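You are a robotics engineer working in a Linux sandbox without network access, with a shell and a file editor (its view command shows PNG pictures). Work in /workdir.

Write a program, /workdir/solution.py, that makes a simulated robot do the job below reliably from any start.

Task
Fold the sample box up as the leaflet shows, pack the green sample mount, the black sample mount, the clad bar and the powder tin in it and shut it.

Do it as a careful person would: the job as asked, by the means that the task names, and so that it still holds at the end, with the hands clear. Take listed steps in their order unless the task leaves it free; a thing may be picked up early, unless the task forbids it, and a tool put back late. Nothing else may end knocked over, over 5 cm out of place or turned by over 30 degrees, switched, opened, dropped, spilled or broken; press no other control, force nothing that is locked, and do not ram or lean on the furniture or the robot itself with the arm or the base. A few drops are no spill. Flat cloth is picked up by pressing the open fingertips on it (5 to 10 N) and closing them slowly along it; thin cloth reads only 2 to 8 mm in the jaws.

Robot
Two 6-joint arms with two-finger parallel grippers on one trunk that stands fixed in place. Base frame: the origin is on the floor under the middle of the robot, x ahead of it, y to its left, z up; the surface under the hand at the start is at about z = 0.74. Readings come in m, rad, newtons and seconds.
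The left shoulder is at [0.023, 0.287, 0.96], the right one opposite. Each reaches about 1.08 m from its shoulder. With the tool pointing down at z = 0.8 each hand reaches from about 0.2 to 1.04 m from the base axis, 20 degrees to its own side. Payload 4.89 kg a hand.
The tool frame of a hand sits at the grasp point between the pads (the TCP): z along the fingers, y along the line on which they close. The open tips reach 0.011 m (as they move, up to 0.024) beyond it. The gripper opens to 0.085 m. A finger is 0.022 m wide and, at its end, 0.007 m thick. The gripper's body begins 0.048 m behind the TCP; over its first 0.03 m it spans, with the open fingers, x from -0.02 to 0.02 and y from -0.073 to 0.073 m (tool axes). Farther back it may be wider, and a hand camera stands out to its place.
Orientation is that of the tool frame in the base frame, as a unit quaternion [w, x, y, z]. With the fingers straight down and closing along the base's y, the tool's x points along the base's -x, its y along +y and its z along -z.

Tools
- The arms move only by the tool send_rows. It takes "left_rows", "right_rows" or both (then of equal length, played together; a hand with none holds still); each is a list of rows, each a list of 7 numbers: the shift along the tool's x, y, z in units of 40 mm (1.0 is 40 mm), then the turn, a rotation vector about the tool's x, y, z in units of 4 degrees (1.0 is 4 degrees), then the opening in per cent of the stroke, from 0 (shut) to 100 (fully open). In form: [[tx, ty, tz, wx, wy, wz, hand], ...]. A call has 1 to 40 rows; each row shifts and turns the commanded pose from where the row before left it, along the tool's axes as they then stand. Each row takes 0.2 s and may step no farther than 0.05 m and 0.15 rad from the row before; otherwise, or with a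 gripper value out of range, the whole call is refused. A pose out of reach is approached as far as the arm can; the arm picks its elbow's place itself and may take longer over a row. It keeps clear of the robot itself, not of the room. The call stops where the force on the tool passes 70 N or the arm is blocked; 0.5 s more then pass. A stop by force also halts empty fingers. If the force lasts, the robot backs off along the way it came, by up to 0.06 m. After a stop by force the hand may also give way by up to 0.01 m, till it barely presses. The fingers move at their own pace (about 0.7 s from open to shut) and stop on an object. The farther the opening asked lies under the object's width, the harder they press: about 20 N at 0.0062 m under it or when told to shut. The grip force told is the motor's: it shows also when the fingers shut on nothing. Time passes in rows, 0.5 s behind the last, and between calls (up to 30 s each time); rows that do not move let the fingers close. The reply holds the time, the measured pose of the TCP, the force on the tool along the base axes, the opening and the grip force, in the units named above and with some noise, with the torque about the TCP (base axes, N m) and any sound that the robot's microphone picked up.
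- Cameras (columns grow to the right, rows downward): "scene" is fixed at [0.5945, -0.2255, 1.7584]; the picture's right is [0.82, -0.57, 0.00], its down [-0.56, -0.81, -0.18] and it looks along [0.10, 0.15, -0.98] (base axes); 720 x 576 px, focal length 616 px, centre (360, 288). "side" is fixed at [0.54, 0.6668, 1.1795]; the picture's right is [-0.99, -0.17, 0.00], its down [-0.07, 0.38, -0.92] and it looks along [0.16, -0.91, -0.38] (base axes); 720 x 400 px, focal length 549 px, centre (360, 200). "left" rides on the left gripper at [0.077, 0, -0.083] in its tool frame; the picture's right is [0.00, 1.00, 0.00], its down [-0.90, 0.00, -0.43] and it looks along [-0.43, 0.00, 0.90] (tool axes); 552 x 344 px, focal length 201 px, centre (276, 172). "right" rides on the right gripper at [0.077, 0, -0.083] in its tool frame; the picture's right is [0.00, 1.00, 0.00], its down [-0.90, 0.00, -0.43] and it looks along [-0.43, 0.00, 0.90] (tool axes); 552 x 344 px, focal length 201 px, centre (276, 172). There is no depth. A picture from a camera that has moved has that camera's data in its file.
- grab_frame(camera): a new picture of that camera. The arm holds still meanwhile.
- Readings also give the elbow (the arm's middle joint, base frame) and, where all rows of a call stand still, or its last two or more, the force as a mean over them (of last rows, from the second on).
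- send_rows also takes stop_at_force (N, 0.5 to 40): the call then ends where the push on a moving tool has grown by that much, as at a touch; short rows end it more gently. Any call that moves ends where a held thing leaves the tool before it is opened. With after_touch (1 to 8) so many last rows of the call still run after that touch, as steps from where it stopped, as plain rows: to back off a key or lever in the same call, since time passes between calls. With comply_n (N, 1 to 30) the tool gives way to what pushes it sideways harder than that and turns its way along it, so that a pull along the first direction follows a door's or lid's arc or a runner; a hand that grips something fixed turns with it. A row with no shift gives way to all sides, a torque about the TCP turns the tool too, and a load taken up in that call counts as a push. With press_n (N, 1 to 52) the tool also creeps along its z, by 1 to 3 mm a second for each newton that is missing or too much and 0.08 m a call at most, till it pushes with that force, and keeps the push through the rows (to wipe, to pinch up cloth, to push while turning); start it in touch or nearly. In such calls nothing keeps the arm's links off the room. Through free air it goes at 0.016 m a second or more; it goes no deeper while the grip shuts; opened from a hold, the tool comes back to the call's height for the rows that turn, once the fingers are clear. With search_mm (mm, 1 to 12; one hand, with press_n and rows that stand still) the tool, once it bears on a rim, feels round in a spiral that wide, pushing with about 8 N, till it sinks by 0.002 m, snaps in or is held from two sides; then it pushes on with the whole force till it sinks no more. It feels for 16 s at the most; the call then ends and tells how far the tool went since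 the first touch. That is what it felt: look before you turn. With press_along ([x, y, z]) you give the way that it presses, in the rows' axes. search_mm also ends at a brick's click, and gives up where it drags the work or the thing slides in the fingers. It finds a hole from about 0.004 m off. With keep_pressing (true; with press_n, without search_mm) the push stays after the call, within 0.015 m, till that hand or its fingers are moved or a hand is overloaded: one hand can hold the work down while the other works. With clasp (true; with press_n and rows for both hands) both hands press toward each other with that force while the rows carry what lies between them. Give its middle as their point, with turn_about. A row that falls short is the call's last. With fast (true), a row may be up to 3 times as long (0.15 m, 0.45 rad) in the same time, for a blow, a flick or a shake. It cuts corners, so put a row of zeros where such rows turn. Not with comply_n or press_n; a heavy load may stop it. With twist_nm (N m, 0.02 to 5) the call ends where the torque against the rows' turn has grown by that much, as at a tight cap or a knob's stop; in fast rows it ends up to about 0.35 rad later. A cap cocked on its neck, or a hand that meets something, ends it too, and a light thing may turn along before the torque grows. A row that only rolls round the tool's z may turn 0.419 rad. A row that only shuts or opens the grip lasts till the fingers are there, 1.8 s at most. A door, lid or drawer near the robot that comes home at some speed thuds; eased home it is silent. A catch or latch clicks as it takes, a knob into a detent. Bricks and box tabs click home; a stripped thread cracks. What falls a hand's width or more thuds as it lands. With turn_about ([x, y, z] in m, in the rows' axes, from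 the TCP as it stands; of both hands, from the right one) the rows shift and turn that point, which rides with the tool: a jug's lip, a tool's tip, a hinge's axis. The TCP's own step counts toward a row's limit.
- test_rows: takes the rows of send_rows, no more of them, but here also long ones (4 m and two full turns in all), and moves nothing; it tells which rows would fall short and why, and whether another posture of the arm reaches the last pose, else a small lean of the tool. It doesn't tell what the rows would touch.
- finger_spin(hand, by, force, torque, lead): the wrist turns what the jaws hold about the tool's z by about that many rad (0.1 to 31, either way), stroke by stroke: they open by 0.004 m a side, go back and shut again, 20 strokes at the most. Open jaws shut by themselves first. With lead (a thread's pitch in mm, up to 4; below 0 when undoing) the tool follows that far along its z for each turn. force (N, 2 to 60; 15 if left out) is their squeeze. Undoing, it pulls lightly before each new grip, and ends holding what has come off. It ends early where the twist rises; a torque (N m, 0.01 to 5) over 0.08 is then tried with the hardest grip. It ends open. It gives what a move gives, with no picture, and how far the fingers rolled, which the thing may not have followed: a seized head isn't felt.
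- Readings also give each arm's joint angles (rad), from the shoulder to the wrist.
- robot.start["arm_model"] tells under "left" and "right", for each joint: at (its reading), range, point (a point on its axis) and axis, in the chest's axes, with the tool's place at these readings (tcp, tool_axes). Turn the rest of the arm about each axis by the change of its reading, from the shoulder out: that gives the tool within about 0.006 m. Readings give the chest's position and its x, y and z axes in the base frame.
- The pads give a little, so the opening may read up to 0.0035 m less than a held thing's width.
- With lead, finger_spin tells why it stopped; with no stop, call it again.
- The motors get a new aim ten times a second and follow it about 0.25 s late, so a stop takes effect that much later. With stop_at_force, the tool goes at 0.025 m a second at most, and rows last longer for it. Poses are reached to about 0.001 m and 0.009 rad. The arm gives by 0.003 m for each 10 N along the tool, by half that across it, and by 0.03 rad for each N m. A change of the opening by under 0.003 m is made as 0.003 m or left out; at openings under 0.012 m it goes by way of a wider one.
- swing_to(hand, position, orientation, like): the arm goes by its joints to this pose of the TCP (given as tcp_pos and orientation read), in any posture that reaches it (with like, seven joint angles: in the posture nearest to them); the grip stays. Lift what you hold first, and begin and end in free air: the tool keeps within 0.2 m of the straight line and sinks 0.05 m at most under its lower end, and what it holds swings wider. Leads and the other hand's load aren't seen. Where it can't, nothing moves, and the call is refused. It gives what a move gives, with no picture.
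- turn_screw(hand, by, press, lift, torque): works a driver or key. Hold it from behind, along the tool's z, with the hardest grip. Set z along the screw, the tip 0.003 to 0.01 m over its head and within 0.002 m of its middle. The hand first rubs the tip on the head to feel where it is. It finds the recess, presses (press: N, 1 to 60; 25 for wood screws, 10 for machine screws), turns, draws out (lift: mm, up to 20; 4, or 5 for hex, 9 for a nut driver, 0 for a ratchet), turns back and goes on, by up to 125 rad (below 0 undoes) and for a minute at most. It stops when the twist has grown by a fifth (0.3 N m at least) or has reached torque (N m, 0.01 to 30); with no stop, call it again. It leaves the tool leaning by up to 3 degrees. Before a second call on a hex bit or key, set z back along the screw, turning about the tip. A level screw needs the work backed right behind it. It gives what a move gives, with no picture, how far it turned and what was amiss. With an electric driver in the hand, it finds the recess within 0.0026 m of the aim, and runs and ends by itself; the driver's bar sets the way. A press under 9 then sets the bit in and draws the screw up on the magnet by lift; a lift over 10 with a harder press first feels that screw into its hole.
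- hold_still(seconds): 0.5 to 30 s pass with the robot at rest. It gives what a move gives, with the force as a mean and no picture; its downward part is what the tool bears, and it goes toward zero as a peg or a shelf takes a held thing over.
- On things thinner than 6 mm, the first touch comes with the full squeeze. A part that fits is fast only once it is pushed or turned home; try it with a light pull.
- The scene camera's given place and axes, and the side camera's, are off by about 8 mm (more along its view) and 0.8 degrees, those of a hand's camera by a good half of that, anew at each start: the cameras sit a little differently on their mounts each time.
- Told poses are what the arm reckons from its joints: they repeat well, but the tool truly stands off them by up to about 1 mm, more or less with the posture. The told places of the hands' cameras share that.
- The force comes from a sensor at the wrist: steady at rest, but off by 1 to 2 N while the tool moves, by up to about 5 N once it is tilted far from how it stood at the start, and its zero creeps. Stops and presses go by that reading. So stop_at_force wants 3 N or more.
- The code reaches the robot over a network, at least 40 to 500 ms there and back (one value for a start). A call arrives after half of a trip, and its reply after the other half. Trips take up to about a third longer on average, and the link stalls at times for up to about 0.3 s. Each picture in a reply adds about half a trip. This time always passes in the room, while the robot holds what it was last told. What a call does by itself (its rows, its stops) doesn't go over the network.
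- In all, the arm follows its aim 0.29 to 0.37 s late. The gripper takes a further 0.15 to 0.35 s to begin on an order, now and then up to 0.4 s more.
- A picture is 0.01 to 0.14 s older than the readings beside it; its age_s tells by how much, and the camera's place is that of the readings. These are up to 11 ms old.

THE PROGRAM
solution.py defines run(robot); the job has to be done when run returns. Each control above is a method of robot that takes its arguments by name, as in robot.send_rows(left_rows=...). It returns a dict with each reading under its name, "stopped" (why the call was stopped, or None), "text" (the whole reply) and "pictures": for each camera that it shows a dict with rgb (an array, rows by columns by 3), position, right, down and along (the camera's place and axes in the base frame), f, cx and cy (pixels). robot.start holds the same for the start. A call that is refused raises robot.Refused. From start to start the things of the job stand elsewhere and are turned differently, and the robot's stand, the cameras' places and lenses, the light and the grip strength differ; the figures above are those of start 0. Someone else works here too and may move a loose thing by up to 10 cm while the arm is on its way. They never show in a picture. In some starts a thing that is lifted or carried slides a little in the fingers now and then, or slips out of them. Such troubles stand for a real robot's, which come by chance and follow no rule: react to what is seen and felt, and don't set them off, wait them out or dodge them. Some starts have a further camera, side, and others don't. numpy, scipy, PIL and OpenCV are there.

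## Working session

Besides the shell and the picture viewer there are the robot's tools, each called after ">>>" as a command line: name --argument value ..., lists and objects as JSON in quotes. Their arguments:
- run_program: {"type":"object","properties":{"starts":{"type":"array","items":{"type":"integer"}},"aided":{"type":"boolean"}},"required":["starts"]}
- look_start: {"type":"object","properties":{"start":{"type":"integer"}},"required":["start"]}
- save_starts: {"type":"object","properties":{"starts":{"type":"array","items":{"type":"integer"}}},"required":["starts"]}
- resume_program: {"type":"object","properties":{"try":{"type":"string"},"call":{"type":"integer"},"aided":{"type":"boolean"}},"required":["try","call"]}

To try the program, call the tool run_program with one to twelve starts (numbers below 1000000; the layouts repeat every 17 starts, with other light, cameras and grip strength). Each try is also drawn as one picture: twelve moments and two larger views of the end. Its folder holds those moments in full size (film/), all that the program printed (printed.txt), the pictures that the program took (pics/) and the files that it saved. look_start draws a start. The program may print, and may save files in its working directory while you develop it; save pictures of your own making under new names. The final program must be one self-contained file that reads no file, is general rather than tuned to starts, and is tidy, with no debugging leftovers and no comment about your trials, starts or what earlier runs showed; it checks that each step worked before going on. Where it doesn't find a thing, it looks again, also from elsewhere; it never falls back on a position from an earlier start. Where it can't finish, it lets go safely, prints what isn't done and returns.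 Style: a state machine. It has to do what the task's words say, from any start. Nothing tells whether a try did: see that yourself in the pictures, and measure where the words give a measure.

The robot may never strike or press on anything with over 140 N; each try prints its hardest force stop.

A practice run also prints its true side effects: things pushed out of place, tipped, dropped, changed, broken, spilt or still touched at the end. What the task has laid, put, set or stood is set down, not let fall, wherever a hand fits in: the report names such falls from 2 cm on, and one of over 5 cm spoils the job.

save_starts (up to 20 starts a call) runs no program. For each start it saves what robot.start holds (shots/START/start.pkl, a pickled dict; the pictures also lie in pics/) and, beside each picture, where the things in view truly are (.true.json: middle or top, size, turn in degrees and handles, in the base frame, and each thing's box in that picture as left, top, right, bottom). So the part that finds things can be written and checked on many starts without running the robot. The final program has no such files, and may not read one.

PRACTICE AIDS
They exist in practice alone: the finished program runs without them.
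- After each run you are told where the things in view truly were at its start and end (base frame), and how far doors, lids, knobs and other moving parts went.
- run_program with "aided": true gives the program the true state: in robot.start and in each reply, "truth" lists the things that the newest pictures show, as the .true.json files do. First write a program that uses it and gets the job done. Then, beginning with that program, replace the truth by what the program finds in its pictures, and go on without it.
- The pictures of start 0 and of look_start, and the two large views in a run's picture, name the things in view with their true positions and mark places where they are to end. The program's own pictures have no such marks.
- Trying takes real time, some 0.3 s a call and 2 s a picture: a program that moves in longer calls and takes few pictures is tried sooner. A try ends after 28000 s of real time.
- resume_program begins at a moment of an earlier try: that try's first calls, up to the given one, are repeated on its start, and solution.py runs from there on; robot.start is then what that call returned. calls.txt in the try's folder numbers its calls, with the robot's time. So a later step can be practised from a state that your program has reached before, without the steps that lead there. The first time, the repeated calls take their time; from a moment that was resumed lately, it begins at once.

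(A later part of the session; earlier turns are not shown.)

>>> run_program --starts '[0,1,3,4,9,11,13,15]' --aided true

```text
start 0: the program ran to its end; ended at 1340 s after 662 calls; force stops 0; side effects: none; picture: runs/042_start0/film.png
truly, at the start (base frame, m): sample box middle [0.695, -0.121, 0.741], turned -82.0 degrees; green sample mount middle [0.625, 0.067, 0.75], turned -18.0 degrees; sample box inside top [0.696, -0.121, 0.743], turned -82.0 degrees; black sample mount middle [0.674, 0.137, 0.75], turned 79.0 degrees; clad bar middle [0.644, -0.393, 0.749], turned -89.0 degrees; powder tin middle [0.897, -0.357, 0.752], turned -131.0 degrees; sample box right front ear middle [0.613, -0.244, 0.741], turned to 0.0 degrees (shut 90.0, open 0.0); sample box right side middle [0.709, -0.231, 0.741], turned to 0.0 degrees (shut 90.0, open 0.0); outer cone middle [0.73, 0.315, 0.876], turned -90.0 degrees; union nut middle [0.73, 0.315, 0.839], turned -90.0 degrees; sample box inner wall middle [0.554, -0.14, 0.741], turned to 0.0 degrees (shut 90.0, open 0.0); sample box wall top middle [0.577, -0.137, 0.741], turned to 0.0 degrees (shut 90.0, open 0.0); sample box front wall middle [0.599, -0.134, 0.741], turned to -0.0 degrees (shut 90.0, open 0.0); sample box right back ear middle [0.804, -0.219, 0.741], turned to 0.0 degrees (shut 90.0, open 0.0); sample box left front ear middle [0.584, -0.024, 0.741], turned to 0.0 degrees (shut 90.0, open 0.0); sample box left side middle [0.68, -0.011, 0.741], turned to 0.0 degrees (shut 90.0, open 0.0)
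truly, at the end (base frame, m): sample box middle [0.585, -0.145, 0.741], turned -88.0 degrees; green sample mount middle [0.559, -0.111, 0.753], turned 0.0 degrees; sample box inside top [0.587, -0.145, 0.743], turned -88.0 degrees; black sample mount middle [0.614, -0.11, 0.753], turned 79.0 degrees; clad bar middle [0.618, -0.178, 0.752], turned -89.0 degrees; powder tin middle [0.562, -0.179, 0.755], turned -130.0 degrees; sample box right front ear middle [0.514, -0.214, 0.761], turned to 89.5 degrees (shut 90.0, open 0.0); sample box wall top middle [0.511, -0.147, 0.78], turned to 89.9 degrees (shut 90.0, open 0.0); sample box front wall middle [0.508, -0.147, 0.761], turned to 89.2 degrees (shut 90.0, open 0.0); sample box inner wall middle [0.515, -0.147, 0.761], turned to 89.1 degrees (shut 90.0, open 0.0); sample box lid flap middle [0.521, -0.147, 0.758], turned to 94.3 degrees (shut 90.0, open 0.0); sample box right side middle [0.588, -0.236, 0.761], turned to 89.4 degrees (shut 90.0, open 0.0); sample box right lid wing middle [0.591, -0.232, 0.762], turned to 87.1 degrees (shut 90.0, open 0.0); sample box lid middle [0.59, -0.144, 0.777], turned to 93.3 degrees (shut 90.0, open 0.0); sample box left front ear middle [0.509, -0.08, 0.761], turned to 89.5 degrees (shut 90.0, open 0.0); outer cone middle [0.73, 0.315, 0.876], turned -90.0 degrees
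truly, parts that move: sample box right front ear turns from 90 (shut) to 0 (open) degrees: 0 at the start, -48.8 to 155.6 on the way, 89.5 at the end; sample box right side turns from 90 (shut) to 0 (open) degrees: 0 at the start, -0.1 to 151.5 on the way, 89.4 at the end; sample box inner wall turns from 90 (shut) to 0 (open) degrees: 0 at the start, -0.2 to 108.7 on the way, 89.1 at the end; sample box wall top turns from 90 (shut) to 0 (open) degrees: 0 at the start, -0.5 to 98.7 on the way, 89.9 at the end; sample box front wall turns from 90 (shut) to 0 (open) degrees: -0 at the start, -0.1 to 90.7 on the way, 89.2 at the end; sample box right back ear turns from 90 (shut) to 0 (open) degrees: 0 at the start, -48.7 to 155.2 on the way, 89.7 at the end; sample box left front ear turns from 90 (shut) to 0 (open) degrees: 0 at the start, -36.7 to 154.7 on the way, 89.5 at the end; sample box left side turns from 90 (shut) to 0 (open) degrees: 0 at the start, 0 to 148.5 on the way, 89.4 at the end
pack green sample mount: the green sample mount slipped out of the fingers
pack black sample mount: the black sample mount is not between the fingers
pack black sample mount: the black sample mount slipped out of the fingers
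place shut: the fingers came down on something
place shut: the fingers came down on something
place shut: the fingers came down on something
place shut: the fingers came down on something
place shut: the fingers came down on something
place shut: the fingers came down on something
place shut: the fingers came down on something
place shut: the fingers came down on something
place shut: the fingers came down on something
place shut: the fingers came down on something
place shut: the fingers came down on something
place shut: the fingers came down on something
place shut: the fingers came down on something
place shut: the fingers came down on something
Gave up at 'place shut'. Not done: shutting the box.

start 1: the program ran to its end; ended at 1169 s after 614 calls; force stops 0; side effects: none; picture: runs/042_start1/film.png
truly, at the start (base frame, m): sample box middle [0.729, -0.149, 0.741], turned -88.0 degrees; green sample mount middle [0.554, 0.078, 0.75], turned -97.0 degrees; sample box inside top [0.731, -0.149, 0.743], turned -88.0 degrees; black sample mount middle [0.697, 0.046, 0.75], turned -138.0 degrees; clad bar middle [0.612, -0.364, 0.749], turned -38.0 degrees; powder tin middle [0.926, -0.353, 0.752], turned -149.0 degrees; outer cone middle [0.73, 0.315, 0.876], turned -90.0 degrees; sample box left front ear middle [0.628, -0.042, 0.741], turned to 0.0 degrees (shut 90.0, open 0.0); union nut middle [0.73, 0.315, 0.839], turned -90.0 degrees; sample box right front ear middle [0.636, -0.264, 0.741], turned to 0.0 degrees (shut 90.0, open 0.0); sample box right side middle [0.733, -0.261, 0.741], turned to 0.0 degrees (shut 90.0, open 0.0); sample box left side middle [0.725, -0.038, 0.741], turned to 0.0 degrees (shut 90.0, open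 0.0); scrap tray middle [0.81, 0.16, 0.752], turned -90.0 degrees; sample box right back ear middle [0.828, -0.257, 0.741], turned to 0.0 degrees (shut 90.0, open 0.0); sample box wall top middle [0.61, -0.154, 0.741], turned to 0.0 degrees (shut 90.0, open 0.0); sample box left back ear middle [0.821, -0.035, 0.741], turned to 0.0 degrees (shut 90.0, open 0.0)
truly, at the end (base frame, m): sample box middle [0.585, -0.144, 0.741], turned -88.0 degrees; green sample mount middle [0.559, -0.111, 0.753], turned -94.0 degrees; sample box inside top [0.587, -0.144, 0.743], turned -88.0 degrees; black sample mount middle [0.612, -0.109, 0.753], turned -136.0 degrees; clad bar middle [0.62, -0.176, 0.752], turned -87.0 degrees; powder tin middle [0.562, -0.179, 0.755], turned -147.0 degrees; sample box right front ear middle [0.514, -0.214, 0.761], turned to 89.5 degrees (shut 90.0, open 0.0); sample box wall top middle [0.511, -0.147, 0.78], turned to 90.0 degrees (shut 90.0, open 0.0); sample box front wall middle [0.508, -0.147, 0.761], turned to 89.2 degrees (shut 90.0, open 0.0); sample box inner wall middle [0.515, -0.147, 0.761], turned to 89.0 degrees (shut 90.0, open 0.0); sample box lid flap middle [0.521, -0.147, 0.758], turned to 93.4 degrees (shut 90.0, open 0.0); sample box right side middle [0.589, -0.236, 0.761], turned to 89.4 degrees (shut 90.0, open 0.0); sample box right lid wing middle [0.592, -0.232, 0.762], turned to 87.1 degrees (shut 90.0, open 0.0); sample box left front ear middle [0.509, -0.079, 0.761], turned to 89.5 degrees (shut 90.0, open 0.0); sample box lid middle [0.59, -0.144, 0.777], turned to 93.5 degrees (shut 90.0, open 0.0); outer cone middle [0.73, 0.315, 0.876], turned -90.0 degrees
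truly, parts that move: sample box left front ear turns from 90 (shut) to 0 (open) degrees: 0 at the start, -44.1 to 153.4 on the way, 89.5 at the end; sample box right front ear turns from 90 (shut) to 0 (open) degrees: 0 at the start, -43.1 to 156 on the way, 89.5 at the end; sample box right side turns from 90 (shut) to 0 (open) degrees: 0 at the start, -0.1 to 150 on the way, 89.4 at the end; sample box left side turns from 90 (shut) to 0 (open) degrees: 0 at the start, 0 to 150.3 on the way, 89.4 at the end; sample box right back ear turns from 90 (shut) to 0 (open) degrees: 0 at the start, -43 to 153.5 on the way, 89.4 at the end; sample box wall top turns from 90 (shut) to 0 (open) degrees: 0 at the start, -0.5 to 98.3 on the way, 90 at the end; sample box left back ear turns from 90 (shut) to 0 (open) degrees: 0 at the start, -44 to 153 on the way, 89.4 at the end; sample box inner wall turns from 90 (shut) to 0 (open) degrees: 0 at the start, -0.5 to 109.5 on the way, 89 at the end
place shut: the fingers came down on something
place shut: the fingers came down on something
place shut: the fingers came down on something
place shut: the fingers came down on something
place shut: the fingers came down on something
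place shut: the fingers came down on something
place shut: the fingers came down on something
place shut: the fingers came down on something
place shut: the fingers came down on something
place shut: the fingers came down on something
place shut: the fingers came down on something
place shut: the fingers came down on something
place shut: the fingers came down on something
place shut: the fingers came down on something
Gave up at 'place shut'. Not done: shutting the box.

start 3: the program ran to its end; ended at 797 s after 413 calls; force stops 0; side effects: none; picture: runs/042_start3/film.png
truly, at the start (base frame, m): sample box middle [0.736, -0.228, 0.741], turned -83.0 degrees; green sample mount middle [0.597, 0.034, 0.75], turned 178.0 degrees; sample box inside top [0.738, -0.228, 0.743], turned -83.0 degrees; black sample mount middle [0.647, -0.044, 0.75], turned -179.0 degrees; clad bar middle [0.672, -0.482, 0.749], turned -129.0 degrees; powder tin middle [0.882, -0.448, 0.752], turned 118.0 degrees; sample box right front ear middle [0.652, -0.35, 0.741], turned to 0.0 degrees (shut 90.0, open 0.0); outer cone middle [0.78, 0.215, 0.876], turned -90.0 degrees; sample box inner wall middle [0.596, -0.245, 0.741], turned to 0.0 degrees (shut 90.0, open 0.0); sample box wall top middle [0.618, -0.242, 0.741], turned to 0.0 degrees (shut 90.0, open 0.0); union nut middle [0.78, 0.215, 0.839], turned -90.0 degrees; sample box left front ear middle [0.626, -0.129, 0.741], turned to 0.0 degrees (shut 90.0, open 0.0); sample box front wall middle [0.641, -0.239, 0.741], turned to -0.0 degrees (shut 90.0, open 0.0); sample box left side middle [0.723, -0.118, 0.741], turned to 0.0 degrees (shut 90.0, open 0.0); sample box right side middle [0.749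, -0.338, 0.741], turned to 0.0 degrees (shut 90.0, open 0.0)
truly, at the end (base frame, m): sample box middle [0.638, -0.184, 0.741], turned -89.0 degrees; green sample mount middle [0.597, 0.034, 0.75], turned 178.0 degrees; sample box inside top [0.64, -0.184, 0.743], turned -89.0 degrees; black sample mount middle [0.685, 0.023, 0.75], turned -179.0 degrees; clad bar middle [0.672, -0.482, 0.749], turned -129.0 degrees; powder tin middle [0.882, -0.448, 0.752], turned 118.0 degrees; sample box right front ear middle [0.566, -0.253, 0.761], turned to 89.5 degrees (shut 90.0, open 0.0); sample box wall top middle [0.565, -0.185, 0.781], turned to 89.6 degrees (shut 90.0, open 0.0); sample box front wall middle [0.562, -0.185, 0.761], turned to 89.2 degrees (shut 90.0, open 0.0); sample box inner wall middle [0.569, -0.185, 0.761], turned to 89.4 degrees (shut 90.0, open 0.0); sample box right side middle [0.64, -0.276, 0.761], turned to 89.6 degrees (shut 90.0, open 0.0); sample box left front ear middle [0.564, -0.118, 0.761], turned to 89.5 degrees (shut 90.0, open 0.0)
truly, parts that move: sample box right front ear turns from 90 (shut) to 0 (open) degrees: 0 at the start, -42.9 to 153.5 on the way, 89.5 at the end; sample box inner wall turns from 90 (shut) to 0 (open) degrees: 0 at the start, -0.7 to 109.4 on the way, 89.4 at the end; sample box wall top turns from 90 (shut) to 0 (open) degrees: 0 at the start, -0.6 to 98.1 on the way, 89.6 at the end; sample box left front ear turns from 90 (shut) to 0 (open) degrees: 0 at the start, -40.5 to 143.6 on the way, 89.5 at the end; sample box front wall turns from 90 (shut) to 0 (open) degrees: -0 at the start, -0 to 90.7 on the way, 89.2 at the end; sample box left side turns from 90 (shut) to 0 (open) degrees: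 0 at the start, -0.1 to 149.4 on the way, 89.6 at the end; sample box right side turns from 90 (shut) to 0 (open) degrees: 0 at the start, 0 to 150 on the way, 89.6 at the end; sample box back wall turns from 90 (shut) to 0 (open) degrees: -0 at the start, -0.3 to 45.3 on the way, 41.4 at the end
place pack green sample mount: the box is not as expected
recover: the box is not as expected
recover: the box is not as expected
recover: the box is not as expected
recover: the box is not as expected
Gave up at 'recover'. Not done: packing the green sample mount, packing the black sample mount, packing the clad bar, packing the powder tin, shutting the box.

start 4: the program ran to its end; ended at 1334 s after 630 calls; force stops 0; side effects: none; picture: runs/042_start4/film.png
truly, at the start (base frame, m): sample box middle [0.664, -0.212, 0.742], turned 88.0 degrees; green sample mount middle [0.588, 0.11, 0.75], turned 97.0 degrees; sample box inside top [0.663, -0.212, 0.743], turned 88.0 degrees; black sample mount middle [0.634, -0.017, 0.75], turned -150.0 degrees; clad bar middle [0.612, -0.418, 0.749], turned -68.0 degrees; powder tin middle [0.741, -0.423, 0.752], turned -152.0 degrees; outer cone middle [0.63, 0.265, 0.876], turned -90.0 degrees; scrap tray middle [0.71, 0.11, 0.752], turned -90.0 degrees; union nut middle [0.63, 0.265, 0.839], turned -90.0 degrees; sample box right side middle [0.667, -0.101, 0.742], turned to -0.0 degrees (shut 90.0, open 0.0); sample box right back ear middle [0.572, -0.098, 0.742], turned to 0.0 degrees (shut 90.0, open 0.0); sample box right front ear middle [0.765, -0.104, 0.742], turned to -0.0 degrees (shut 90.0, open 0.0); sample box left lid wing middle [0.472, -0.308, 0.741], turned to 0.0 degrees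 (shut 90.0, open 0.0); sample box left back ear middle [0.566, -0.32, 0.742], turned to 0.0 degrees (shut 90.0, open 0.0); sample box right lid wing middle [0.477, -0.105, 0.741], turned to 0.0 degrees (shut 90.0, open 0.0); sample box left side middle [0.661, -0.323, 0.742], turned to -0.0 degrees (shut 90.0, open 0.0)
truly, at the end (base frame, m): sample box middle [0.513, -0.141, 0.741], turned -91.0 degrees; green sample mount middle [0.488, -0.106, 0.753], turned 96.0 degrees; sample box inside top [0.515, -0.141, 0.743], turned -91.0 degrees; black sample mount middle [0.543, -0.108, 0.753], turned -162.0 degrees; clad bar middle [0.545, -0.174, 0.752], turned -91.0 degrees; powder tin middle [0.49, -0.173, 0.755], turned -152.0 degrees; sample box right front ear middle [0.439, -0.208, 0.761], turned to 89.5 degrees (shut 90.0, open 0.0); sample box wall top middle [0.439, -0.14, 0.78], turned to 91.8 degrees (shut 90.0, open 0.0); sample box right side middle [0.512, -0.233, 0.761], turned to 89.4 degrees (shut 90.0, open 0.0); sample box right lid wing middle [0.514, -0.229, 0.762], turned to 87.1 degrees (shut 90.0, open 0.0); sample box front wall middle [0.436, -0.14, 0.761], turned to 89.2 degrees (shut 90.0, open 0.0); sample box inner wall middle [0.443, -0.14, 0.761], turned to 87.1 degrees (shut 90.0, open 0.0); outer cone middle [0.63, 0.265, 0.876], turned -90.0 degrees; sample box lid flap middle [0.448, -0.14, 0.758], turned to 95.4 degrees (shut 90.0, open 0.0); union nut middle [0.63, 0.265, 0.839], turned -90.0 degrees; burnt lens middle [0.6, 0.405, 0.748], turned -90.0 degrees
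truly, parts that move: sample box right side turns from 90 (shut) to 0 (open) degrees: -0 at the start, -0.1 to 150.2 on the way, 89.4 at the end; sample box right back ear turns from 90 (shut) to 0 (open) degrees: 0 at the start, -43.8 to 156.9 on the way, 90.4 at the end; sample box right front ear turns from 90 (shut) to 0 (open) degrees: -0 at the start, -43.8 to 156.6 on the way, 89.5 at the end; sample box left lid wing turns from 90 (shut) to 0 (open) degrees: 0 at the start, 0 to 111.8 on the way, 87.1 at the end; sample box left back ear turns from 90 (shut) to 0 (open) degrees: 0 at the start, -38.6 to 156.2 on the way, 90.1 at the end; sample box right lid wing turns from 90 (shut) to 0 (open) degrees: 0 at the start, 0 to 114.5 on the way, 87.1 at the end; sample box left side turns from 90 (shut) to 0 (open) degrees: -0 at the start, -0 to 148.9 on the way, 89.3 at the end; sample box lid flap turns from 90 (shut) to 0 (open) degrees: -0 at the start, -0 to 161.1 on the way, 95.4 at the end
park black sample mount: the black sample mount is not between the fingers
Gave up at 'shut'. Not done: shutting the box.

start 9: the program ran to its end; ended at 952 s after 466 calls; force stops 0; side effects: none; picture: runs/042_start9/film.png
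truly, at the start (base frame, m): sample box middle [0.664, -0.183, 0.741], turned -120.0 degrees; green sample mount middle [0.681, 0.133, 0.75], turned 155.0 degrees; sample box inside top [0.665, -0.184, 0.743], turned -120.0 degrees; black sample mount middle [0.72, 0.017, 0.75], turned 121.0 degrees; clad bar middle [0.635, -0.487, 0.749], turned 34.0 degrees; powder tin middle [0.598, -0.376, 0.752], turned 55.0 degrees; outer cone middle [0.73, 0.315, 0.876], turned -90.0 degrees; union nut middle [0.73, 0.315, 0.839], turned -90.0 degrees; scrap tray middle [0.81, 0.16, 0.752], turned -90.0 degrees; sample box left front ear middle [0.634, -0.039, 0.741], turned to 0.0 degrees (shut 90.0, open 0.0); sample box left side middle [0.719, -0.087, 0.741], turned to 0.0 degrees (shut 90.0, open 0.0); sample box right back ear middle [0.692, -0.327, 0.741], turned to 0.0 degrees (shut 90.0, open 0.0); sample box right side middle [0.609, -0.28, 0.741], turned to 0.0 degrees (shut 90.0, open 0.0); sample box inner wall middle [0.54, -0.113, 0.741], turned to 0.0 degrees (shut 90.0, open 0.0); sample box right lid wing middle [0.778, -0.365, 0.741], turned to 0.0 degrees (shut 90.0, open 0.0); sample box wall top middle [0.56, -0.124, 0.741], turned to 0.0 degrees (shut 90.0, open 0.0)
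truly, at the end (base frame, m): sample box middle [0.591, -0.141, 0.741], turned -91.0 degrees; green sample mount middle [0.567, -0.106, 0.753], turned 146.0 degrees; sample box inside top [0.593, -0.141, 0.743], turned -91.0 degrees; black sample mount middle [0.622, -0.109, 0.753], turned 121.0 degrees; clad bar middle [0.622, -0.178, 0.752], turned 89.0 degrees; powder tin middle [0.568, -0.173, 0.755], turned 53.0 degrees; sample box right front ear middle [0.517, -0.207, 0.761], turned to 89.5 degrees (shut 90.0, open 0.0); sample box wall top middle [0.518, -0.139, 0.78], turned to 92.7 degrees (shut 90.0, open 0.0); sample box front wall middle [0.515, -0.139, 0.761], turned to 89.2 degrees (shut 90.0, open 0.0); sample box inner wall middle [0.522, -0.139, 0.761], turned to 86.2 degrees (shut 90.0, open 0.0); sample box right side middle [0.59, -0.232, 0.761], turned to 89.6 degrees (shut 90.0, open 0.0); sample box right lid wing middle [0.592, -0.228, 0.762], turned to 87.1 degrees (shut 90.0, open 0.0); sample box lid flap middle [0.527, -0.139, 0.758], turned to 94.2 degrees (shut 90.0, open 0.0); sample box lid middle [0.596, -0.141, 0.777], turned to 92.1 degrees (shut 90.0, open 0.0); outer cone middle [0.73, 0.315, 0.876], turned -90.0 degrees; sample box left front ear middle [0.519, -0.072, 0.761], turned to 89.5 degrees (shut 90.0, open 0.0)
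truly, parts that move: sample box left front ear turns from 90 (shut) to 0 (open) degrees: 0 at the start, -41.2 to 153.6 on the way, 89.5 at the end; sample box left side turns from 90 (shut) to 0 (open) degrees: 0 at the start, 0 to 149.6 on the way, 89.4 at the end; sample box right back ear turns from 90 (shut) to 0 (open) degrees: 0 at the start, -45.5 to 155.5 on the way, 90.7 at the end; sample box right side turns from 90 (shut) to 0 (open) degrees: 0 at the start, -0.1 to 150.7 on the way, 89.6 at the end; sample box inner wall turns from 90 (shut) to 0 (open) degrees: 0 at the start, -0.7 to 108.5 on the way, 86.2 at the end; sample box right lid wing turns from 90 (shut) to 0 (open) degrees: 0 at the start, 0 to 113.8 on the way, 87.1 at the end; sample box wall top turns from 90 (shut) to 0 (open) degrees: 0 at the start, -0.6 to 98.7 on the way, 92.7 at the end; sample box right front ear turns from 90 (shut) to 0 (open) degrees: 0 at the start, -45.6 to 154.5 on the way, 89.5 at the end
pack green sample mount: the green sample mount slipped out of the fingers
The box is folded, packed and shut.

start 11: the program ran to its end; ended at 1297 s after 626 calls; force stops 0; side effects: none; picture: runs/042_start11/film.png
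truly, at the start (base frame, m): sample box middle [0.579, -0.287, 0.742], turned -104.0 degrees; green sample mount middle [0.566, -0.004, 0.75], turned 153.0 degrees; sample box inside top [0.58, -0.288, 0.743], turned -104.0 degrees; black sample mount middle [0.468, -0.082, 0.75], turned -112.0 degrees; clad bar middle [0.634, -0.481, 0.749], turned -104.0 degrees; powder tin middle [0.769, -0.435, 0.755], turned -49.0 degrees; sample box left front ear middle [0.512, -0.156, 0.742], turned to -0.0 degrees (shut 90.0, open 0.0); outer cone middle [0.63, 0.215, 0.876], turned -90.0 degrees; sample box left side middle [0.606, -0.18, 0.742], turned to -0.0 degrees (shut 90.0, open 0.0); sample box right side middle [0.551, -0.395, 0.741], turned to 0.0 degrees (shut 90.0, open 0.0); union nut middle [0.63, 0.215, 0.839], turned -90.0 degrees; scrap tray middle [0.71, 0.06, 0.752], turned -90.0 degrees; sample box right front ear middle [0.457, -0.37, 0.741], turned to 0.0 degrees (shut 90.0, open 0.0); sample box right back ear middle [0.643, -0.418, 0.742], turned to 0.0 degrees (shut 90.0, open 0.0); sample box left back ear middle [0.699, -0.204, 0.742], turned to 0.0 degrees (shut 90.0, open 0.0); sample box front wall middle [0.485, -0.263, 0.742], turned to 0.0 degrees (shut 90.0, open 0.0)
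truly, at the end (base frame, m): sample box middle [0.504, -0.179, 0.741], turned -87.0 degrees; green sample mount middle [0.476, -0.147, 0.753], turned 157.0 degrees; sample box inside top [0.506, -0.179, 0.743], turned -87.0 degrees; black sample mount middle [0.531, -0.143, 0.753], turned -108.0 degrees; clad bar middle [0.538, -0.21, 0.752], turned -86.0 degrees; powder tin middle [0.484, -0.213, 0.755], turned -47.0 degrees; sample box right front ear middle [0.435, -0.251, 0.761], turned to 89.5 degrees (shut 90.0, open 0.0); sample box wall top middle [0.431, -0.183, 0.78], turned to 90.4 degrees (shut 90.0, open 0.0); sample box front wall middle [0.428, -0.183, 0.761], turned to 89.2 degrees (shut 90.0, open 0.0); sample box inner wall middle [0.435, -0.183, 0.761], turned to 88.5 degrees (shut 90.0, open 0.0); sample box right side middle [0.51, -0.27, 0.761], turned to 89.3 degrees (shut 90.0, open 0.0); sample box right lid wing middle [0.512, -0.266, 0.762], turned to 87.1 degrees (shut 90.0, open 0.0); sample box lid flap middle [0.44, -0.183, 0.758], turned to 93.9 degrees (shut 90.0, open 0.0); sample box lid middle [0.509, -0.179, 0.777], turned to 92.3 degrees (shut 90.0, open 0.0); sample box left front ear middle [0.427, -0.116, 0.761], turned to 89.5 degrees (shut 90.0, open 0.0); burnt lens middle [0.6, 0.355, 0.748], turned -90.0 degrees
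truly, parts that move: sample box left front ear turns from 90 (shut) to 0 (open) degrees: -0 at the start, -43.2 to 158.2 on the way, 89.5 at the end; sample box left side turns from 90 (shut) to 0 (open) degrees: -0 at the start, -0.1 to 150 on the way, 89.3 at the end; sample box right side turns from 90 (shut) to 0 (open) degrees: 0 at the start, 0 to 150.7 on the way, 89.3 at the end; sample box right front ear turns from 90 (shut) to 0 (open) degrees: 0 at the start, -45.8 to 153.9 on the way, 89.5 at the end; sample box right back ear turns from 90 (shut) to 0 (open) degrees: 0 at the start, -45.7 to 153.9 on the way, 89.9 at the end; sample box left back ear turns from 90 (shut) to 0 (open) degrees: 0 at the start, -43.2 to 156.1 on the way, 89.8 at the end; sample box front wall turns from 90 (shut) to 0 (open) degrees: 0 at the start, 0 to 90.8 on the way, 89.2 at the end; sample box inner wall turns from 90 (shut) to 0 (open) degrees: 0 at the start, -0.1 to 109 on the way, 88.5 at the end
shut: the box is not as expected
place shut: the fingers came down on something
place shut: the fingers came down on something
place shut: the fingers came down on something
place shut: the fingers came down on something
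place shut: the fingers came down on something
place shut: the fingers came down on something
place shut: the fingers came down on something
place shut: the fingers came down on something
place shut: the fingers came down on something
place shut: the fingers came down on something
The box is folded, packed and shut.

start 13: the program ran to its end; ended at 1360 s after 653 calls; force stops 0; side effects: none; picture: runs/042_start13/film.png
truly, at the start (base frame, m): sample box middle [0.713, -0.14, 0.741], turned -87.0 degrees; green sample mount middle [0.618, 0.032, 0.75], turned 40.0 degrees; sample box inside top [0.714, -0.14, 0.743], turned -87.0 degrees; black sample mount middle [0.835, 0.038, 0.75], turned -58.0 degrees; clad bar middle [0.58, -0.363, 0.749], turned 102.0 degrees; powder tin middle [0.741, -0.411, 0.752], turned 127.0 degrees; outer cone middle [0.73, 0.315, 0.876], turned -90.0 degrees; sample box right front ear middle [0.621, -0.256, 0.741], turned to 0.0 degrees (shut 90.0, open 0.0); sample box left front ear middle [0.61, -0.034, 0.741], turned to 0.0 degrees (shut 90.0, open 0.0); union nut middle [0.73, 0.315, 0.839], turned -90.0 degrees; sample box left side middle [0.708, -0.029, 0.741], turned to 0.0 degrees (shut 90.0, open 0.0); sample box right side middle [0.718, -0.251, 0.741], turned to 0.0 degrees (shut 90.0, open 0.0); sample box inner wall middle [0.571, -0.147, 0.741], turned to 0.0 degrees (shut 90.0, open 0.0); sample box wall top middle [0.594, -0.146, 0.741], turned to 0.0 degrees (shut 90.0, open 0.0); sample box front wall middle [0.617, -0.145, 0.741], turned to -0.0 degrees (shut 90.0, open 0.0); scrap tray middle [0.81, 0.16, 0.752], turned -90.0 degrees
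truly, at the end (base frame, m): sample box middle [0.585, -0.143, 0.741], turned -87.0 degrees; green sample mount middle [0.558, -0.11, 0.753], turned 45.0 degrees; sample box inside top [0.587, -0.143, 0.743], turned -87.0 degrees; black sample mount middle [0.612, -0.107, 0.753], turned -55.0 degrees; clad bar middle [0.618, -0.173, 0.752], turned 93.0 degrees; powder tin middle [0.564, -0.176, 0.755], turned 129.0 degrees; sample box right front ear middle [0.515, -0.214, 0.761], turned to 89.5 degrees (shut 90.0, open 0.0); sample box wall top middle [0.512, -0.147, 0.78], turned to 90.2 degrees (shut 90.0, open 0.0); sample box front wall middle [0.509, -0.147, 0.761], turned to 89.2 degrees (shut 90.0, open 0.0); sample box inner wall middle [0.516, -0.146, 0.761], turned to 88.7 degrees (shut 90.0, open 0.0); sample box lid flap middle [0.522, -0.146, 0.758], turned to 91.7 degrees (shut 90.0, open 0.0); sample box right side middle [0.59, -0.235, 0.761], turned to 89.6 degrees (shut 90.0, open 0.0); sample box right lid wing middle [0.594, -0.23, 0.762], turned to 87.1 degrees (shut 90.0, open 0.0); sample box left front ear middle [0.509, -0.079, 0.761], turned to 89.5 degrees (shut 90.0, open 0.0); sample box lid middle [0.592, -0.143, 0.777], turned to 94.7 degrees (shut 90.0, open 0.0); outer cone middle [0.73, 0.315, 0.876], turned -90.0 degrees
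truly, parts that move: sample box right front ear turns from 90 (shut) to 0 (open) degrees: 0 at the start, -45.9 to 154.7 on the way, 89.5 at the end; sample box left front ear turns from 90 (shut) to 0 (open) degrees: 0 at the start, -39.2 to 162.4 on the way, 89.5 at the end; sample box left side turns from 90 (shut) to 0 (open) degrees: 0 at the start, -0.1 to 149 on the way, 89.5 at the end; sample box right side turns from 90 (shut) to 0 (open) degrees: 0 at the start, -0.1 to 150.7 on the way, 89.6 at the end; sample box inner wall turns from 90 (shut) to 0 (open) degrees: 0 at the start, 0 to 108.8 on the way, 88.7 at the end; sample box wall top turns from 90 (shut) to 0 (open) degrees: 0 at the start, -0.3 to 98.9 on the way, 90.2 at the end; sample box front wall turns from 90 (shut) to 0 (open) degrees: -0 at the start, -0 to 90.8 on the way, 89.2 at the end; sample box back wall turns from 90 (shut) to 0 (open) degrees: -0 at the start, -0.4 to 90.7 on the way, 88 at the end
park green sample mount: the green sample mount is not between the fingers
place shut: the fingers came down on something
place shut: the fingers came down on something
place shut: the fingers came down on something
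place shut: the fingers came down on something
place shut: the fingers came down on something
place shut: the fingers came down on something
place shut: the fingers came down on something
place shut: the fingers came down on something
place shut: the fingers came down on something
place shut: the fingers came down on something
place shut: the fingers came down on something
place shut: the fingers came down on something
place shut: the fingers came down on something
place shut: the fingers came down on something
Gave up at 'place shut'. Not done: shutting the box.

start 15: the program ran to its end; ended at 822 s after 437 calls; force stops 0; side effects: none; picture: runs/042_start15/film.png
truly, at the start (base frame, m): sample box middle [0.731, -0.256, 0.741], turned -82.0 degrees; green sample mount middle [0.647, -0.032, 0.75], turned 92.0 degrees; sample box inside top [0.733, -0.256, 0.743], turned -82.0 degrees; black sample mount middle [0.864, -0.048, 0.75], turned -61.0 degrees; clad bar middle [0.974, -0.405, 0.749], turned -41.0 degrees; powder tin middle [0.588, -0.436, 0.752], turned 143.0 degrees; sample box left front ear middle [0.62, -0.159, 0.741], turned to 0.0 degrees (shut 90.0, open 0.0); sample box inner wall middle [0.591, -0.275, 0.741], turned to 0.0 degrees (shut 90.0, open 0.0); outer cone middle [0.78, 0.265, 0.876], turned -90.0 degrees; sample box left side middle [0.716, -0.146, 0.741], turned to 0.0 degrees (shut 90.0, open 0.0); sample box right front ear middle [0.649, -0.379, 0.741], turned to 0.0 degrees (shut 90.0, open 0.0); sample box wall top middle [0.613, -0.272, 0.741], turned to 0.0 degrees (shut 90.0, open 0.0); union nut middle [0.78, 0.265, 0.839], turned -90.0 degrees; sample box front wall middle [0.636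, -0.269, 0.741], turned to -0.0 degrees (shut 90.0, open 0.0); sample box left back ear middle [0.811, -0.134, 0.741], turned to 0.0 degrees (shut 90.0, open 0.0); scrap tray middle [0.86, 0.11, 0.752], turned -90.0 degrees
truly, at the end (base frame, m): sample box middle [0.635, -0.149, 0.741], turned -87.0 degrees; green sample mount middle [0.651, 0.058, 0.75], turned 92.0 degrees; sample box inside top [0.637, -0.149, 0.743], turned -87.0 degrees; black sample mount middle [0.747, 0.066, 0.75], turned -61.0 degrees; clad bar middle [0.974, -0.405, 0.749], turned -41.0 degrees; powder tin middle [0.588, -0.436, 0.752], turned 143.0 degrees; sample box right front ear middle [0.566, -0.221, 0.761], turned to 89.5 degrees (shut 90.0, open 0.0); sample box wall top middle [0.562, -0.153, 0.781], turned to 90.0 degrees (shut 90.0, open 0.0); sample box front wall middle [0.558, -0.154, 0.761], turned to 89.2 degrees (shut 90.0, open 0.0); sample box inner wall middle [0.566, -0.153, 0.761], turned to 88.9 degrees (shut 90.0, open 0.0); sample box right side middle [0.64, -0.241, 0.761], turned to 89.0 degrees (shut 90.0, open 0.0); sample box left front ear middle [0.558, -0.086, 0.761], turned to 89.5 degrees (shut 90.0, open 0.0)
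truly, parts that move: sample box left front ear turns from 90 (shut) to 0 (open) degrees: 0 at the start, -37.3 to 154 on the way, 89.5 at the end; sample box inner wall turns from 90 (shut) to 0 (open) degrees: 0 at the start, -0.2 to 109.1 on the way, 88.9 at the end; sample box left side turns from 90 (shut) to 0 (open) degrees: 0 at the start, -0.1 to 148.6 on the way, 88.9 at the end; sample box right front ear turns from 90 (shut) to 0 (open) degrees: 0 at the start, -45.7 to 155.7 on the way, 89.5 at the end; sample box wall top turns from 90 (shut) to 0 (open) degrees: 0 at the start, -0.5 to 98.8 on the way, 90 at the end; sample box front wall turns from 90 (shut) to 0 (open) degrees: -0 at the start, -0 to 90.8 on the way, 89.2 at the end; sample box left back ear turns from 90 (shut) to 0 (open) degrees: 0 at the start, -37.3 to 153.6 on the way, 89.5 at the end; sample box back wall turns from 90 (shut) to 0 (open) degrees: -0 at the start, -0.5 to 44.8 on the way, 41.1 at the end
place pack green sample mount: the box is not as expected
recover: the box is not as expected
recover: the box is not as expected
recover: the box is not as expected
recover: the box is not as expected
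Gave up at 'recover'. Not done: packing the green sample mount, packing the black sample mount, packing the clad bar, packing the powder tin, shutting the box.
```

```bash
cd /workdir && for s in 0 1 4 9 11 13; do echo "--$s"; awk '/next \(.shut/{f=1} f{print}' runs/042_start$s/log.txt | grep 'look#' | cut -c1-170 | sed -n 2,4p; done; for s in 3 15; do echo "--$s"; awk '/next \(.raise_back/{f=1} f{print}' runs/042_start$s/log.txt | grep -v '^#' | cut -c1-170 | head -16; done
```

```text
--0
   look#427 match 0.75 doubt 0.10 moved [ 0.  -0.1] -0.0 miss [-0.4  0.4] -0.1 bw 48/45 l -5/0
   look#453 match 0.81 doubt 0.12 moved [-2.7  0.4] -1.1 miss [-0.1  0.8] -0.2 bw 91/91 l 91/92 fl 64/None lw 76/87 rw 75/87
   look#457 match 0.78 doubt 0.10 moved [-0.1  0.2] -0.2 miss [-0.2  1.1] -0.4
--1
   look#387 match 0.83 doubt 0.09 moved [ 0.2 -0. ] -0.0 miss [-0.2 -1.2] 0.9 bw 47/45 l -3/0
   look#412 match 0.70 doubt 0.10 moved [-3.4  0.4] -1.3 miss [ 0.4 -0.8] 0.6 bw 91/91 l 91/92 fl 57/None lw 85/87 rw 90/87
   look#416 match 0.76 doubt 0.10 moved [-0.7  0. ] -0.1 miss [-0.3 -0.8] 0.5
--4
   look#511 match 0.85 doubt 0.09 moved [ 0.3 -0.1] 0.1 miss [-0.8 -0.5] -0.3 bw 46/45 l -1/0
   look#535 match 0.69 doubt 0.19 moved [-1.9  1.1] -1.4 miss [ 1.3 -0.5] 0.2 bw 94/45 l 88/92 fl 57/None lw 90/87 rw 75/87
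   look#538 match 0.61 doubt 0.17 moved [-0.1  0.1] 0.2 miss [ 1.3 -0.4] 0.4
--9
   look#439 match 0.79 doubt 0.11 moved [-0.3 -0. ] 0.0 miss [-1.5 -0.4] -0.1 bw 47/45 l -3/0
   look#463 match 0.86 doubt 0.07 moved [-4.   1.5] -1.0 miss [-1.5  0.1] -0.0 bw 89/91 l 94/92 fl 69/None lw 85/87 rw 80/87
--11
   look#413 match 0.74 doubt 0.13 moved [ 1.3 -0.1] 0.2 miss [ 0.3 -0.3] 0.5 bw 46/45 l -0/0
   look#437 match 0.59 doubt 0.33 moved [-3.7  1.3] -0.5 miss [1.6 0.1] 1.0 bw 93/45 l 89/92 fl 55/None lw 76/87 rw 85/87
   look#439 match 0.73 doubt 0.26 moved [-0.1  0.7] -0.2 miss [1.5 0.7] 0.9
--13
   look#424 match 0.82 doubt 0.12 moved [0.2 0.1] 0.1 miss [-1.   0.5] 0.3 bw 44/45 l -1/-2
   look#448 match 0.78 doubt 0.08 moved [-3.8  1.5] -1.5 miss [-0.8 -0.1] -0.2 bw 90/91 l 93/92 fl 59/None lw 90/87 rw 90/87
   look#452 match 0.80 doubt 0.11 moved [-0.5  0.1] 0.2 miss [-1.3  0. ] -0.0
--3
== after #338 next ('raise_back',) box [ 601.2 -180.9    2. ] cpu 41 true iw:89 wt:90 rfe:90 fw:89 rs:90 rbe:90 ls:90 lbe:90 lfe:90 lw:66 rw:66 lf:95
   look#344 match 0.69 doubt 0.11 moved [-2.3  1.2] -0.4 miss [-1.  -0.7] 0.6
   look#352 match 0.62 doubt 0.13 moved [ 0.  -0.7] -0.3 miss [-2.  -0.4] 0.3
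   look#364 match 0.76 doubt 0.12 moved [-0.1  0.5] -0.5 miss [-0.1 -0.9] 0.8 bw 46/45
== after #364 next ('place', 'pack', 'green sample mount') box [ 598.9 -179.9    0.8] cpu 43 true iw:89 wt:90 rfe:90 fw:89 rs:90 bw:45 rbe:90 ls:90 l:1 lbe:90 lfe:90 lw:6
   look#368 match 0.76 doubt 0.11 moved [-1.2 -1. ] 0.1 miss [-1.3 -1.9] 0.9
   look#378 match 0.42 doubt 0.19 moved [-1.8  0. ] 0.0 miss [ 5.6 -1.4] 0.5
   look#378 match 0.41 doubt 0.18 moved [-1.7  0.1] -0.0 miss [ 5.6 -1.4] 0.5
!! place pack green sample mount: the box is not as expected
   look#386 match 0.37 doubt 0.17 moved [-2.   0.5] -0.2 miss [ 5.3 -1.3] 0.4
   look#386 match 0.37 doubt 0.18 moved [-2.2  0.1] -0.1 miss [ 5.3 -1.3] 0.4
!! recover: the box is not as expected
   look#394 match 0.35 doubt 0.16 moved [-2.3  0.2] -0.1 miss [ 4.9 -1.5] 0.5
   look#394 match 0.35 doubt 0.17 moved [-2.5 -0.1] 0.0 miss [ 4.9 -1.5] 0.5
!! recover: the box is not as expected
   look#402 match 0.36 doubt 0.17 moved [-2.4  0. ] 0.0 miss [ 5.  -1.4] 0.5
--15
== after #359 next ('raise_back',) box [ 601.7 -146.5    4.6] cpu 40 true iw:89 wt:90 fw:89 rfe:90 rs:89 rbe:89 ls:89 rw:65 lbe:89 lfe:90 lw:66 lf:95
   look#365 match 0.75 doubt 0.08 moved [-4.2  1.4] -0.5 miss [-1.5 -0.1] 0.1
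   look#373 match 0.55 doubt 0.14 moved [1. 0.] -0.3 miss [-0.4 -0.1] -0.2
   look#385 match 0.82 doubt 0.11 moved [-2.2  0.5] -0.5 miss [-0.7 -0.6] 0.3 bw 44/0
== after #385 next ('place', 'pack', 'green sample mount') box [ 596.3 -144.6    3.3] cpu 42 true iw:89 wt:90 fw:89 rfe:90 rs:89 rbe:89 ls:89 rw:65 lbe:90 lfe:90 lw:66 lf
   look#389 match 0.74 doubt 0.16 moved [0.2 0.1] -0.1 miss [-0.5 -0.4] 0.2
   look#399 match 0.48 doubt 0.13 moved [-0.2 -0. ] 0.1 miss [ 8.1 -0.3] 0.2
   look#399 match 0.48 doubt 0.14 moved [-0.3 -0.1] 0.1 miss [ 8.  -0.3] 0.2
!! place pack green sample mount: the box is not as expected
   look#409 match 0.47 doubt 0.14 moved [-0.3  0.1] 0.0 miss [ 8.1 -0.2] 0.1
   look#409 match 0.47 doubt 0.14 moved [-0.2 -0. ] 0.1 miss [ 8.  -0.2] 0.1
!! recover: the box is not as expected
   look#418 match 0.49 doubt 0.13 moved [-0.4 -0.3] 0.2 miss [ 8.1 -0.5] 0.2
   look#418 match 0.49 doubt 0.13 moved [-0.2 -0.2] 0.1 miss [ 8.1 -0.4] 0.2
!! recover: the box is not as expected
   look#426 match 0.48 doubt 0.13 moved [-0.5 -0.2] 0.1 miss [ 8.  -0.3] 0.1
```

```bash
cd /workdir && sed -n '/== after #364/,/look#378/p' runs/042_start3/log.txt | cut -c1-200; for s in 0 9; do grep -B9 -A3 'slipped' runs/042_start$s/log.txt | cut -c1-200; done; grep -B9 -A8 'not between' runs/042_start13/log.txt | cut -c1-200
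```

```text
== after #364 next ('place', 'pack', 'green sample mount') box [ 598.9 -179.9    0.8] cpu 43 true iw:89 wt:90 rfe:90 fw:89 rs:90 bw:45 rbe:90 ls:90 l:1 lbe:90 lfe:90 lw:66 rw:66 lf:95
#365 722s  |l [32.5 199.7 194.1] e[-0.3 -0.3 0.3] F[1 1 0] o0.0 |r [28.4 -200.4 193.6] e[1.4 -0.5 -0.2] F[-1 1 0] o0.0 
#366 725s  |l [19.3 -0.8 61. ] e[-0.7 -0.7 1. ] F[1 0 1] o0.0 
   look#368 match 0.76 doubt 0.11 moved [-1.2 -1. ] 0.1 miss [-1.3 -1.9] 0.9
#369 727s  |l [19.1 -0.6 41.2] e[-0.9 -0.5 1.2] F[1 0 1] o0.0 
#370 729s s |l [19.2 -1. 12.1] e[-0.8 -0.9 1.1] F[1 0 1] o0.0 
#371 731s s |l [18.4 -0.5 4.9] e[-1.6 -0.4 5.9] F[1 1 2] o0.0 stopped in row 4 (left hand): the force on the tool changed by as much 
#372 735s  |l [63.9 -4.9 4.6] e[-0.4 -0.4 5.3] F[-4 0 11] o0.0 bw:41
#373 736s  |l [27.6 -1.8 11.5] e[0.9 0.2 0.2] F[1 0 0] o0.0 
#374 740s  |l [45.3 199.6 194.1] e[0.6 0.2 0.3] F[1 1 1] o0.0 |r [15.5 -200.1 194.1] e[0.3 -0.7 0.3] F[-1 1 0] o0.0 
   look#378 match 0.42 doubt 0.19 moved [-1.8  0. ] 0.0 miss [ 5.6 -1.4] 0.5
#324 696s  |l [-228.8 558.  236.5] e[0.8 1.1 0.7] F[-1 -1 0] o0.0 |r [-287.6 -200.7 235.5] e[0.2 0.6 -0.3] F[0 0 0] o0.0 
   look#325 match 0.88 doubt 0.15 moved [0.2 0. ] 0.0 miss [-0.5  0.6] -0.1
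   items#325 scene green [626.   68.5   0. ] miss 1.8 powde [ 896.5 -358.     0. ] miss 1.1 clad  [ 643. -394.   91.] miss 1.4 black [674.5 138.5   0. ] miss 1.6
   carry green sample mount ('left', 40, 180, 0) [ 561.8 -111.7    2.9]
#326 702s  |l [49.1 211.4 81.4] e[-0.2 0.6 -0.3] F[0 0 0] o58.3 
#328 704s  |l [48.7 209.  42.2] e[-0. -0.2 0.5] F[0 0 1] o58.3 
#329 706s s |l [48.6 209.1  6.6] e[-0.1 -0.1 -0.1] F[0 0 1] o58.3 
#330 708s  |l [48.6 209.1  3.4] e[-0.1 -0.1 -0.1] F[0 0 1] o39.6 
#331 711s  |l [-9.6 205.5 50.4] e[14.3 171.6 -0.1] F[0 -1 0] o30.2 stopped in row 7 (left hand): the held thing left the tool; the comman 
!! pack green sample mount: the green sample mount slipped out of the fingers
#332 713s  |l [-9.6 205.3 52.2] e[0. -0.4 0.1] F[0 0 0] o44.3 
#333 714s  |l [-9.7 205.3 59.6] e[-0.1 -0.4 -0.3] F[0 0 1] o44.3 
#334 715s  |r [-287.7 -200.7 235.6] e[0.  0. -0.1] F[0 0 0] o0.0 
--
#369 793s  |l [-229.8 556.7 236.4] e[-0.3 0.1 0.6] F[0 0 0] o0.0 |r [-287.5 -200.4 235.4] e[0.5 0.8 -0.4] F[0 0 0] o0.0 
   look#370 match 0.89 doubt 0.15 moved [0. 0.] 0.0 miss [-0.5  0.6] -0.1
   items#370 scene powde [ 896.5 -358.     0. ] miss 1.1 clad  [ 643. -394.   91.] miss 1.4 green [ 561.8 -111.7    2.9] miss 0.9 black [731.  170.5   0. ] miss 2.1
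   carry black sample mount ('left', 40, 180, 0) [ 615.8 -108.9    2.9]
#371 798s  |l [158.9 307.4 82. ] e[-0.3 0.3 0.4] F[-1 0 0] o58.0 
#373 800s  |l [156.5 307.3 41.2] e[-0.3 0.4 -0.4] F[0 0 1] o58.0 
#374 803s s |l [156.7 307.  6.2] e[-0.1 0.1 -0.4] F[0 0 0] o58.0 
#375 805s  |l [156.8 307.  3.1] e[-0.2 0.2 -0.3] F[-1 0 1] o39.2 
#376 808s  |l [81.5 261.3 49.4] e[51.4 227.2 -1. ] F[0 -1 0] o29.9 stopped in row 8 (left hand): the held thing left the tool; the comman 
!! pack black sample mount: the black sample mount slipped out of the fingers
#377 810s  |l [81.2 261.  51.1] e[-0.3 -0.4 0. ] F[0 0 0] o43.9 
#378 811s  |l [81. 261.1 59.7] e[-0.5 -0.3 -0.2] F[0 1 0] o43.9 
#379 812s  |r [-287.5 -200.4 235.5] e[-0.  0. -0.2] F[0 0 0] o0.0 
#354 701s  |l [-265.1 541.3 234.7] e[0.2 0. -1.1] F[0 0 -1] o0.0 |r [-283. -218.6 235.6] e[0.  0. -0.2] F[-1 1 -1] o0.0 
   look#355 match 0.84 doubt 0.14 moved [ 0.2 -0.1] 0.0 miss [-1.2 -0.3] -0.1
   items#355 scene green [682.5 134.5   0. ] miss 2.1 powde [ 596.5 -376.     0. ] miss 1.5 clad  [ 634. -490.   34.] miss 3.2 black [642.   61.5   0. ] miss 1.1
   carry green sample mount ('left', 40, 180, 0) [ 569.9 -108.3   -0.1]
#356 707s  |l [88.1 276.4 81. ] e[0.1 -0.6 -0.7] F[0 0 0] o58.1 bw:45
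#358 708s  |l [86.6 275.3 41.8] e[0.5 0.3 0.1] F[0 0 0] o58.1 
#359 710s s |l [86.3 275.4  6.5] e[0.3 0.4 -0.2] F[0 0 0] o58.1 
#360 713s  |l [86.3 275.4  3.4] e[0.2 0.4 -0.1] F[0 0 0] o39.9 
#361 715s  |l [34.2 238.  50.2] e[58.1 204.  -0.3] F[0 0 -1] o30.0 stopped in row 7 (left hand): the held thing left the tool; the comman 
!! pack green sample mount: the green sample mount slipped out of the fingers
#362 717s  |l [33.8 237.7 51.9] e[-0.3 -0.3 -0.1] F[0 0 -1] o44.1 
#363 718s  |l [33.6 237.8 60.4] e[-0.5 -0.2 0.2] F[0 0 -1] o44.1 
#364 719s  |r [-283.3 -218.4 235.6] e[-0.2 0.1 -0.2] F[-1 0 0] o0.0 
== after #13 next ('park', 'green sample mount') box [ 711.5 -140.4    2.8] cpu 8 true 
#14 41s  |l [-354.9 557.7 236.3] e[-0. -0.6 0.5] F[2 0 0] o0.0 |r [-411.2 -200.7 236.4] e[0.4 -0.8 0.6] F[0 0 1] o0.0 
   look#15 match 0.99 doubt 0.14 moved [ 0. -0.] 0.0 miss [-1.5 -0.4] -0.2
   items#15 scene green [618.  33.   0.] miss 1.0 powde [ 741. -411.    0.] miss 0.0 clad  [ 579.5 -364.5  102. ] miss 1.6 black [834.   37.5   0. ] miss 1.1
   carry green sample mount ('left', 40, 180, 0) [613.  53.   0.]
#16 47s  |l [-84.9 177.1 80.6] e[0.2 -0.7 -1. ] F[1 0 0] o57.7 
#18 49s  |l [-84.6 177.  41.4] e[0.3 -0.3 -0.2] F[1 0 0] o57.7 
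#19 51s s |l [-84.3 176.9  6.2] e[0.6 -0.4 -0.4] F[1 0 0] o57.7 
#20 54s  |l [-84.3 176.9  2. ] e[0.6 -0.4 -0.4] F[1 0 0] o29.6 
!! park green sample mount: the green sample mount is not between the fingers
#21 56s  |l [-84.3 176.9  3.6] e[0.2 -0.  0.2] F[1 0 0] o43.7 
#22 59s  |l [-84.7 177.  59.5] e[-0.2 0.1 -0.3] F[1 0 0] o43.7 
#23 60s  |r [-411.2 -200.6 236.4] e[0. 0. 0.4] F[0 0 1] o0.0 
#24 65s  |l [-353.7 559.9 235.3] e[1.1 1.6 -0.5] F[1 0 0] o0.0 |r [-411.4 -199.9 236.3] e[0.4 -0.1 0.5] F[0 0 1] o0.0 
#26 70s  |l [-22.2 203.2 89.9] e[-0.5 0.5 -0.1] F[1 0 0] o0.0 |r [-40.9 -197.2  89.2] e[0.4 -0.5 -0.8] F[0 0 0] o0.0 
   look#29 match 1.00 doubt 0.07 moved [0.4 0.1] -0.0 miss [-1.1 -0.3] -0.2
   items#29 scene powde [ 740.5 -411.     0. ] miss 0.5 clad  [ 579.5 -364.5  102. ] miss 1.6 black [833.5  37.    0. ] miss 1.8 green [633.  121.5   0. ] miss 1.8
== after #29 next ('park', 'black sample mount') box [ 711.9 -140.3    2.8] cpu 10 true 
```

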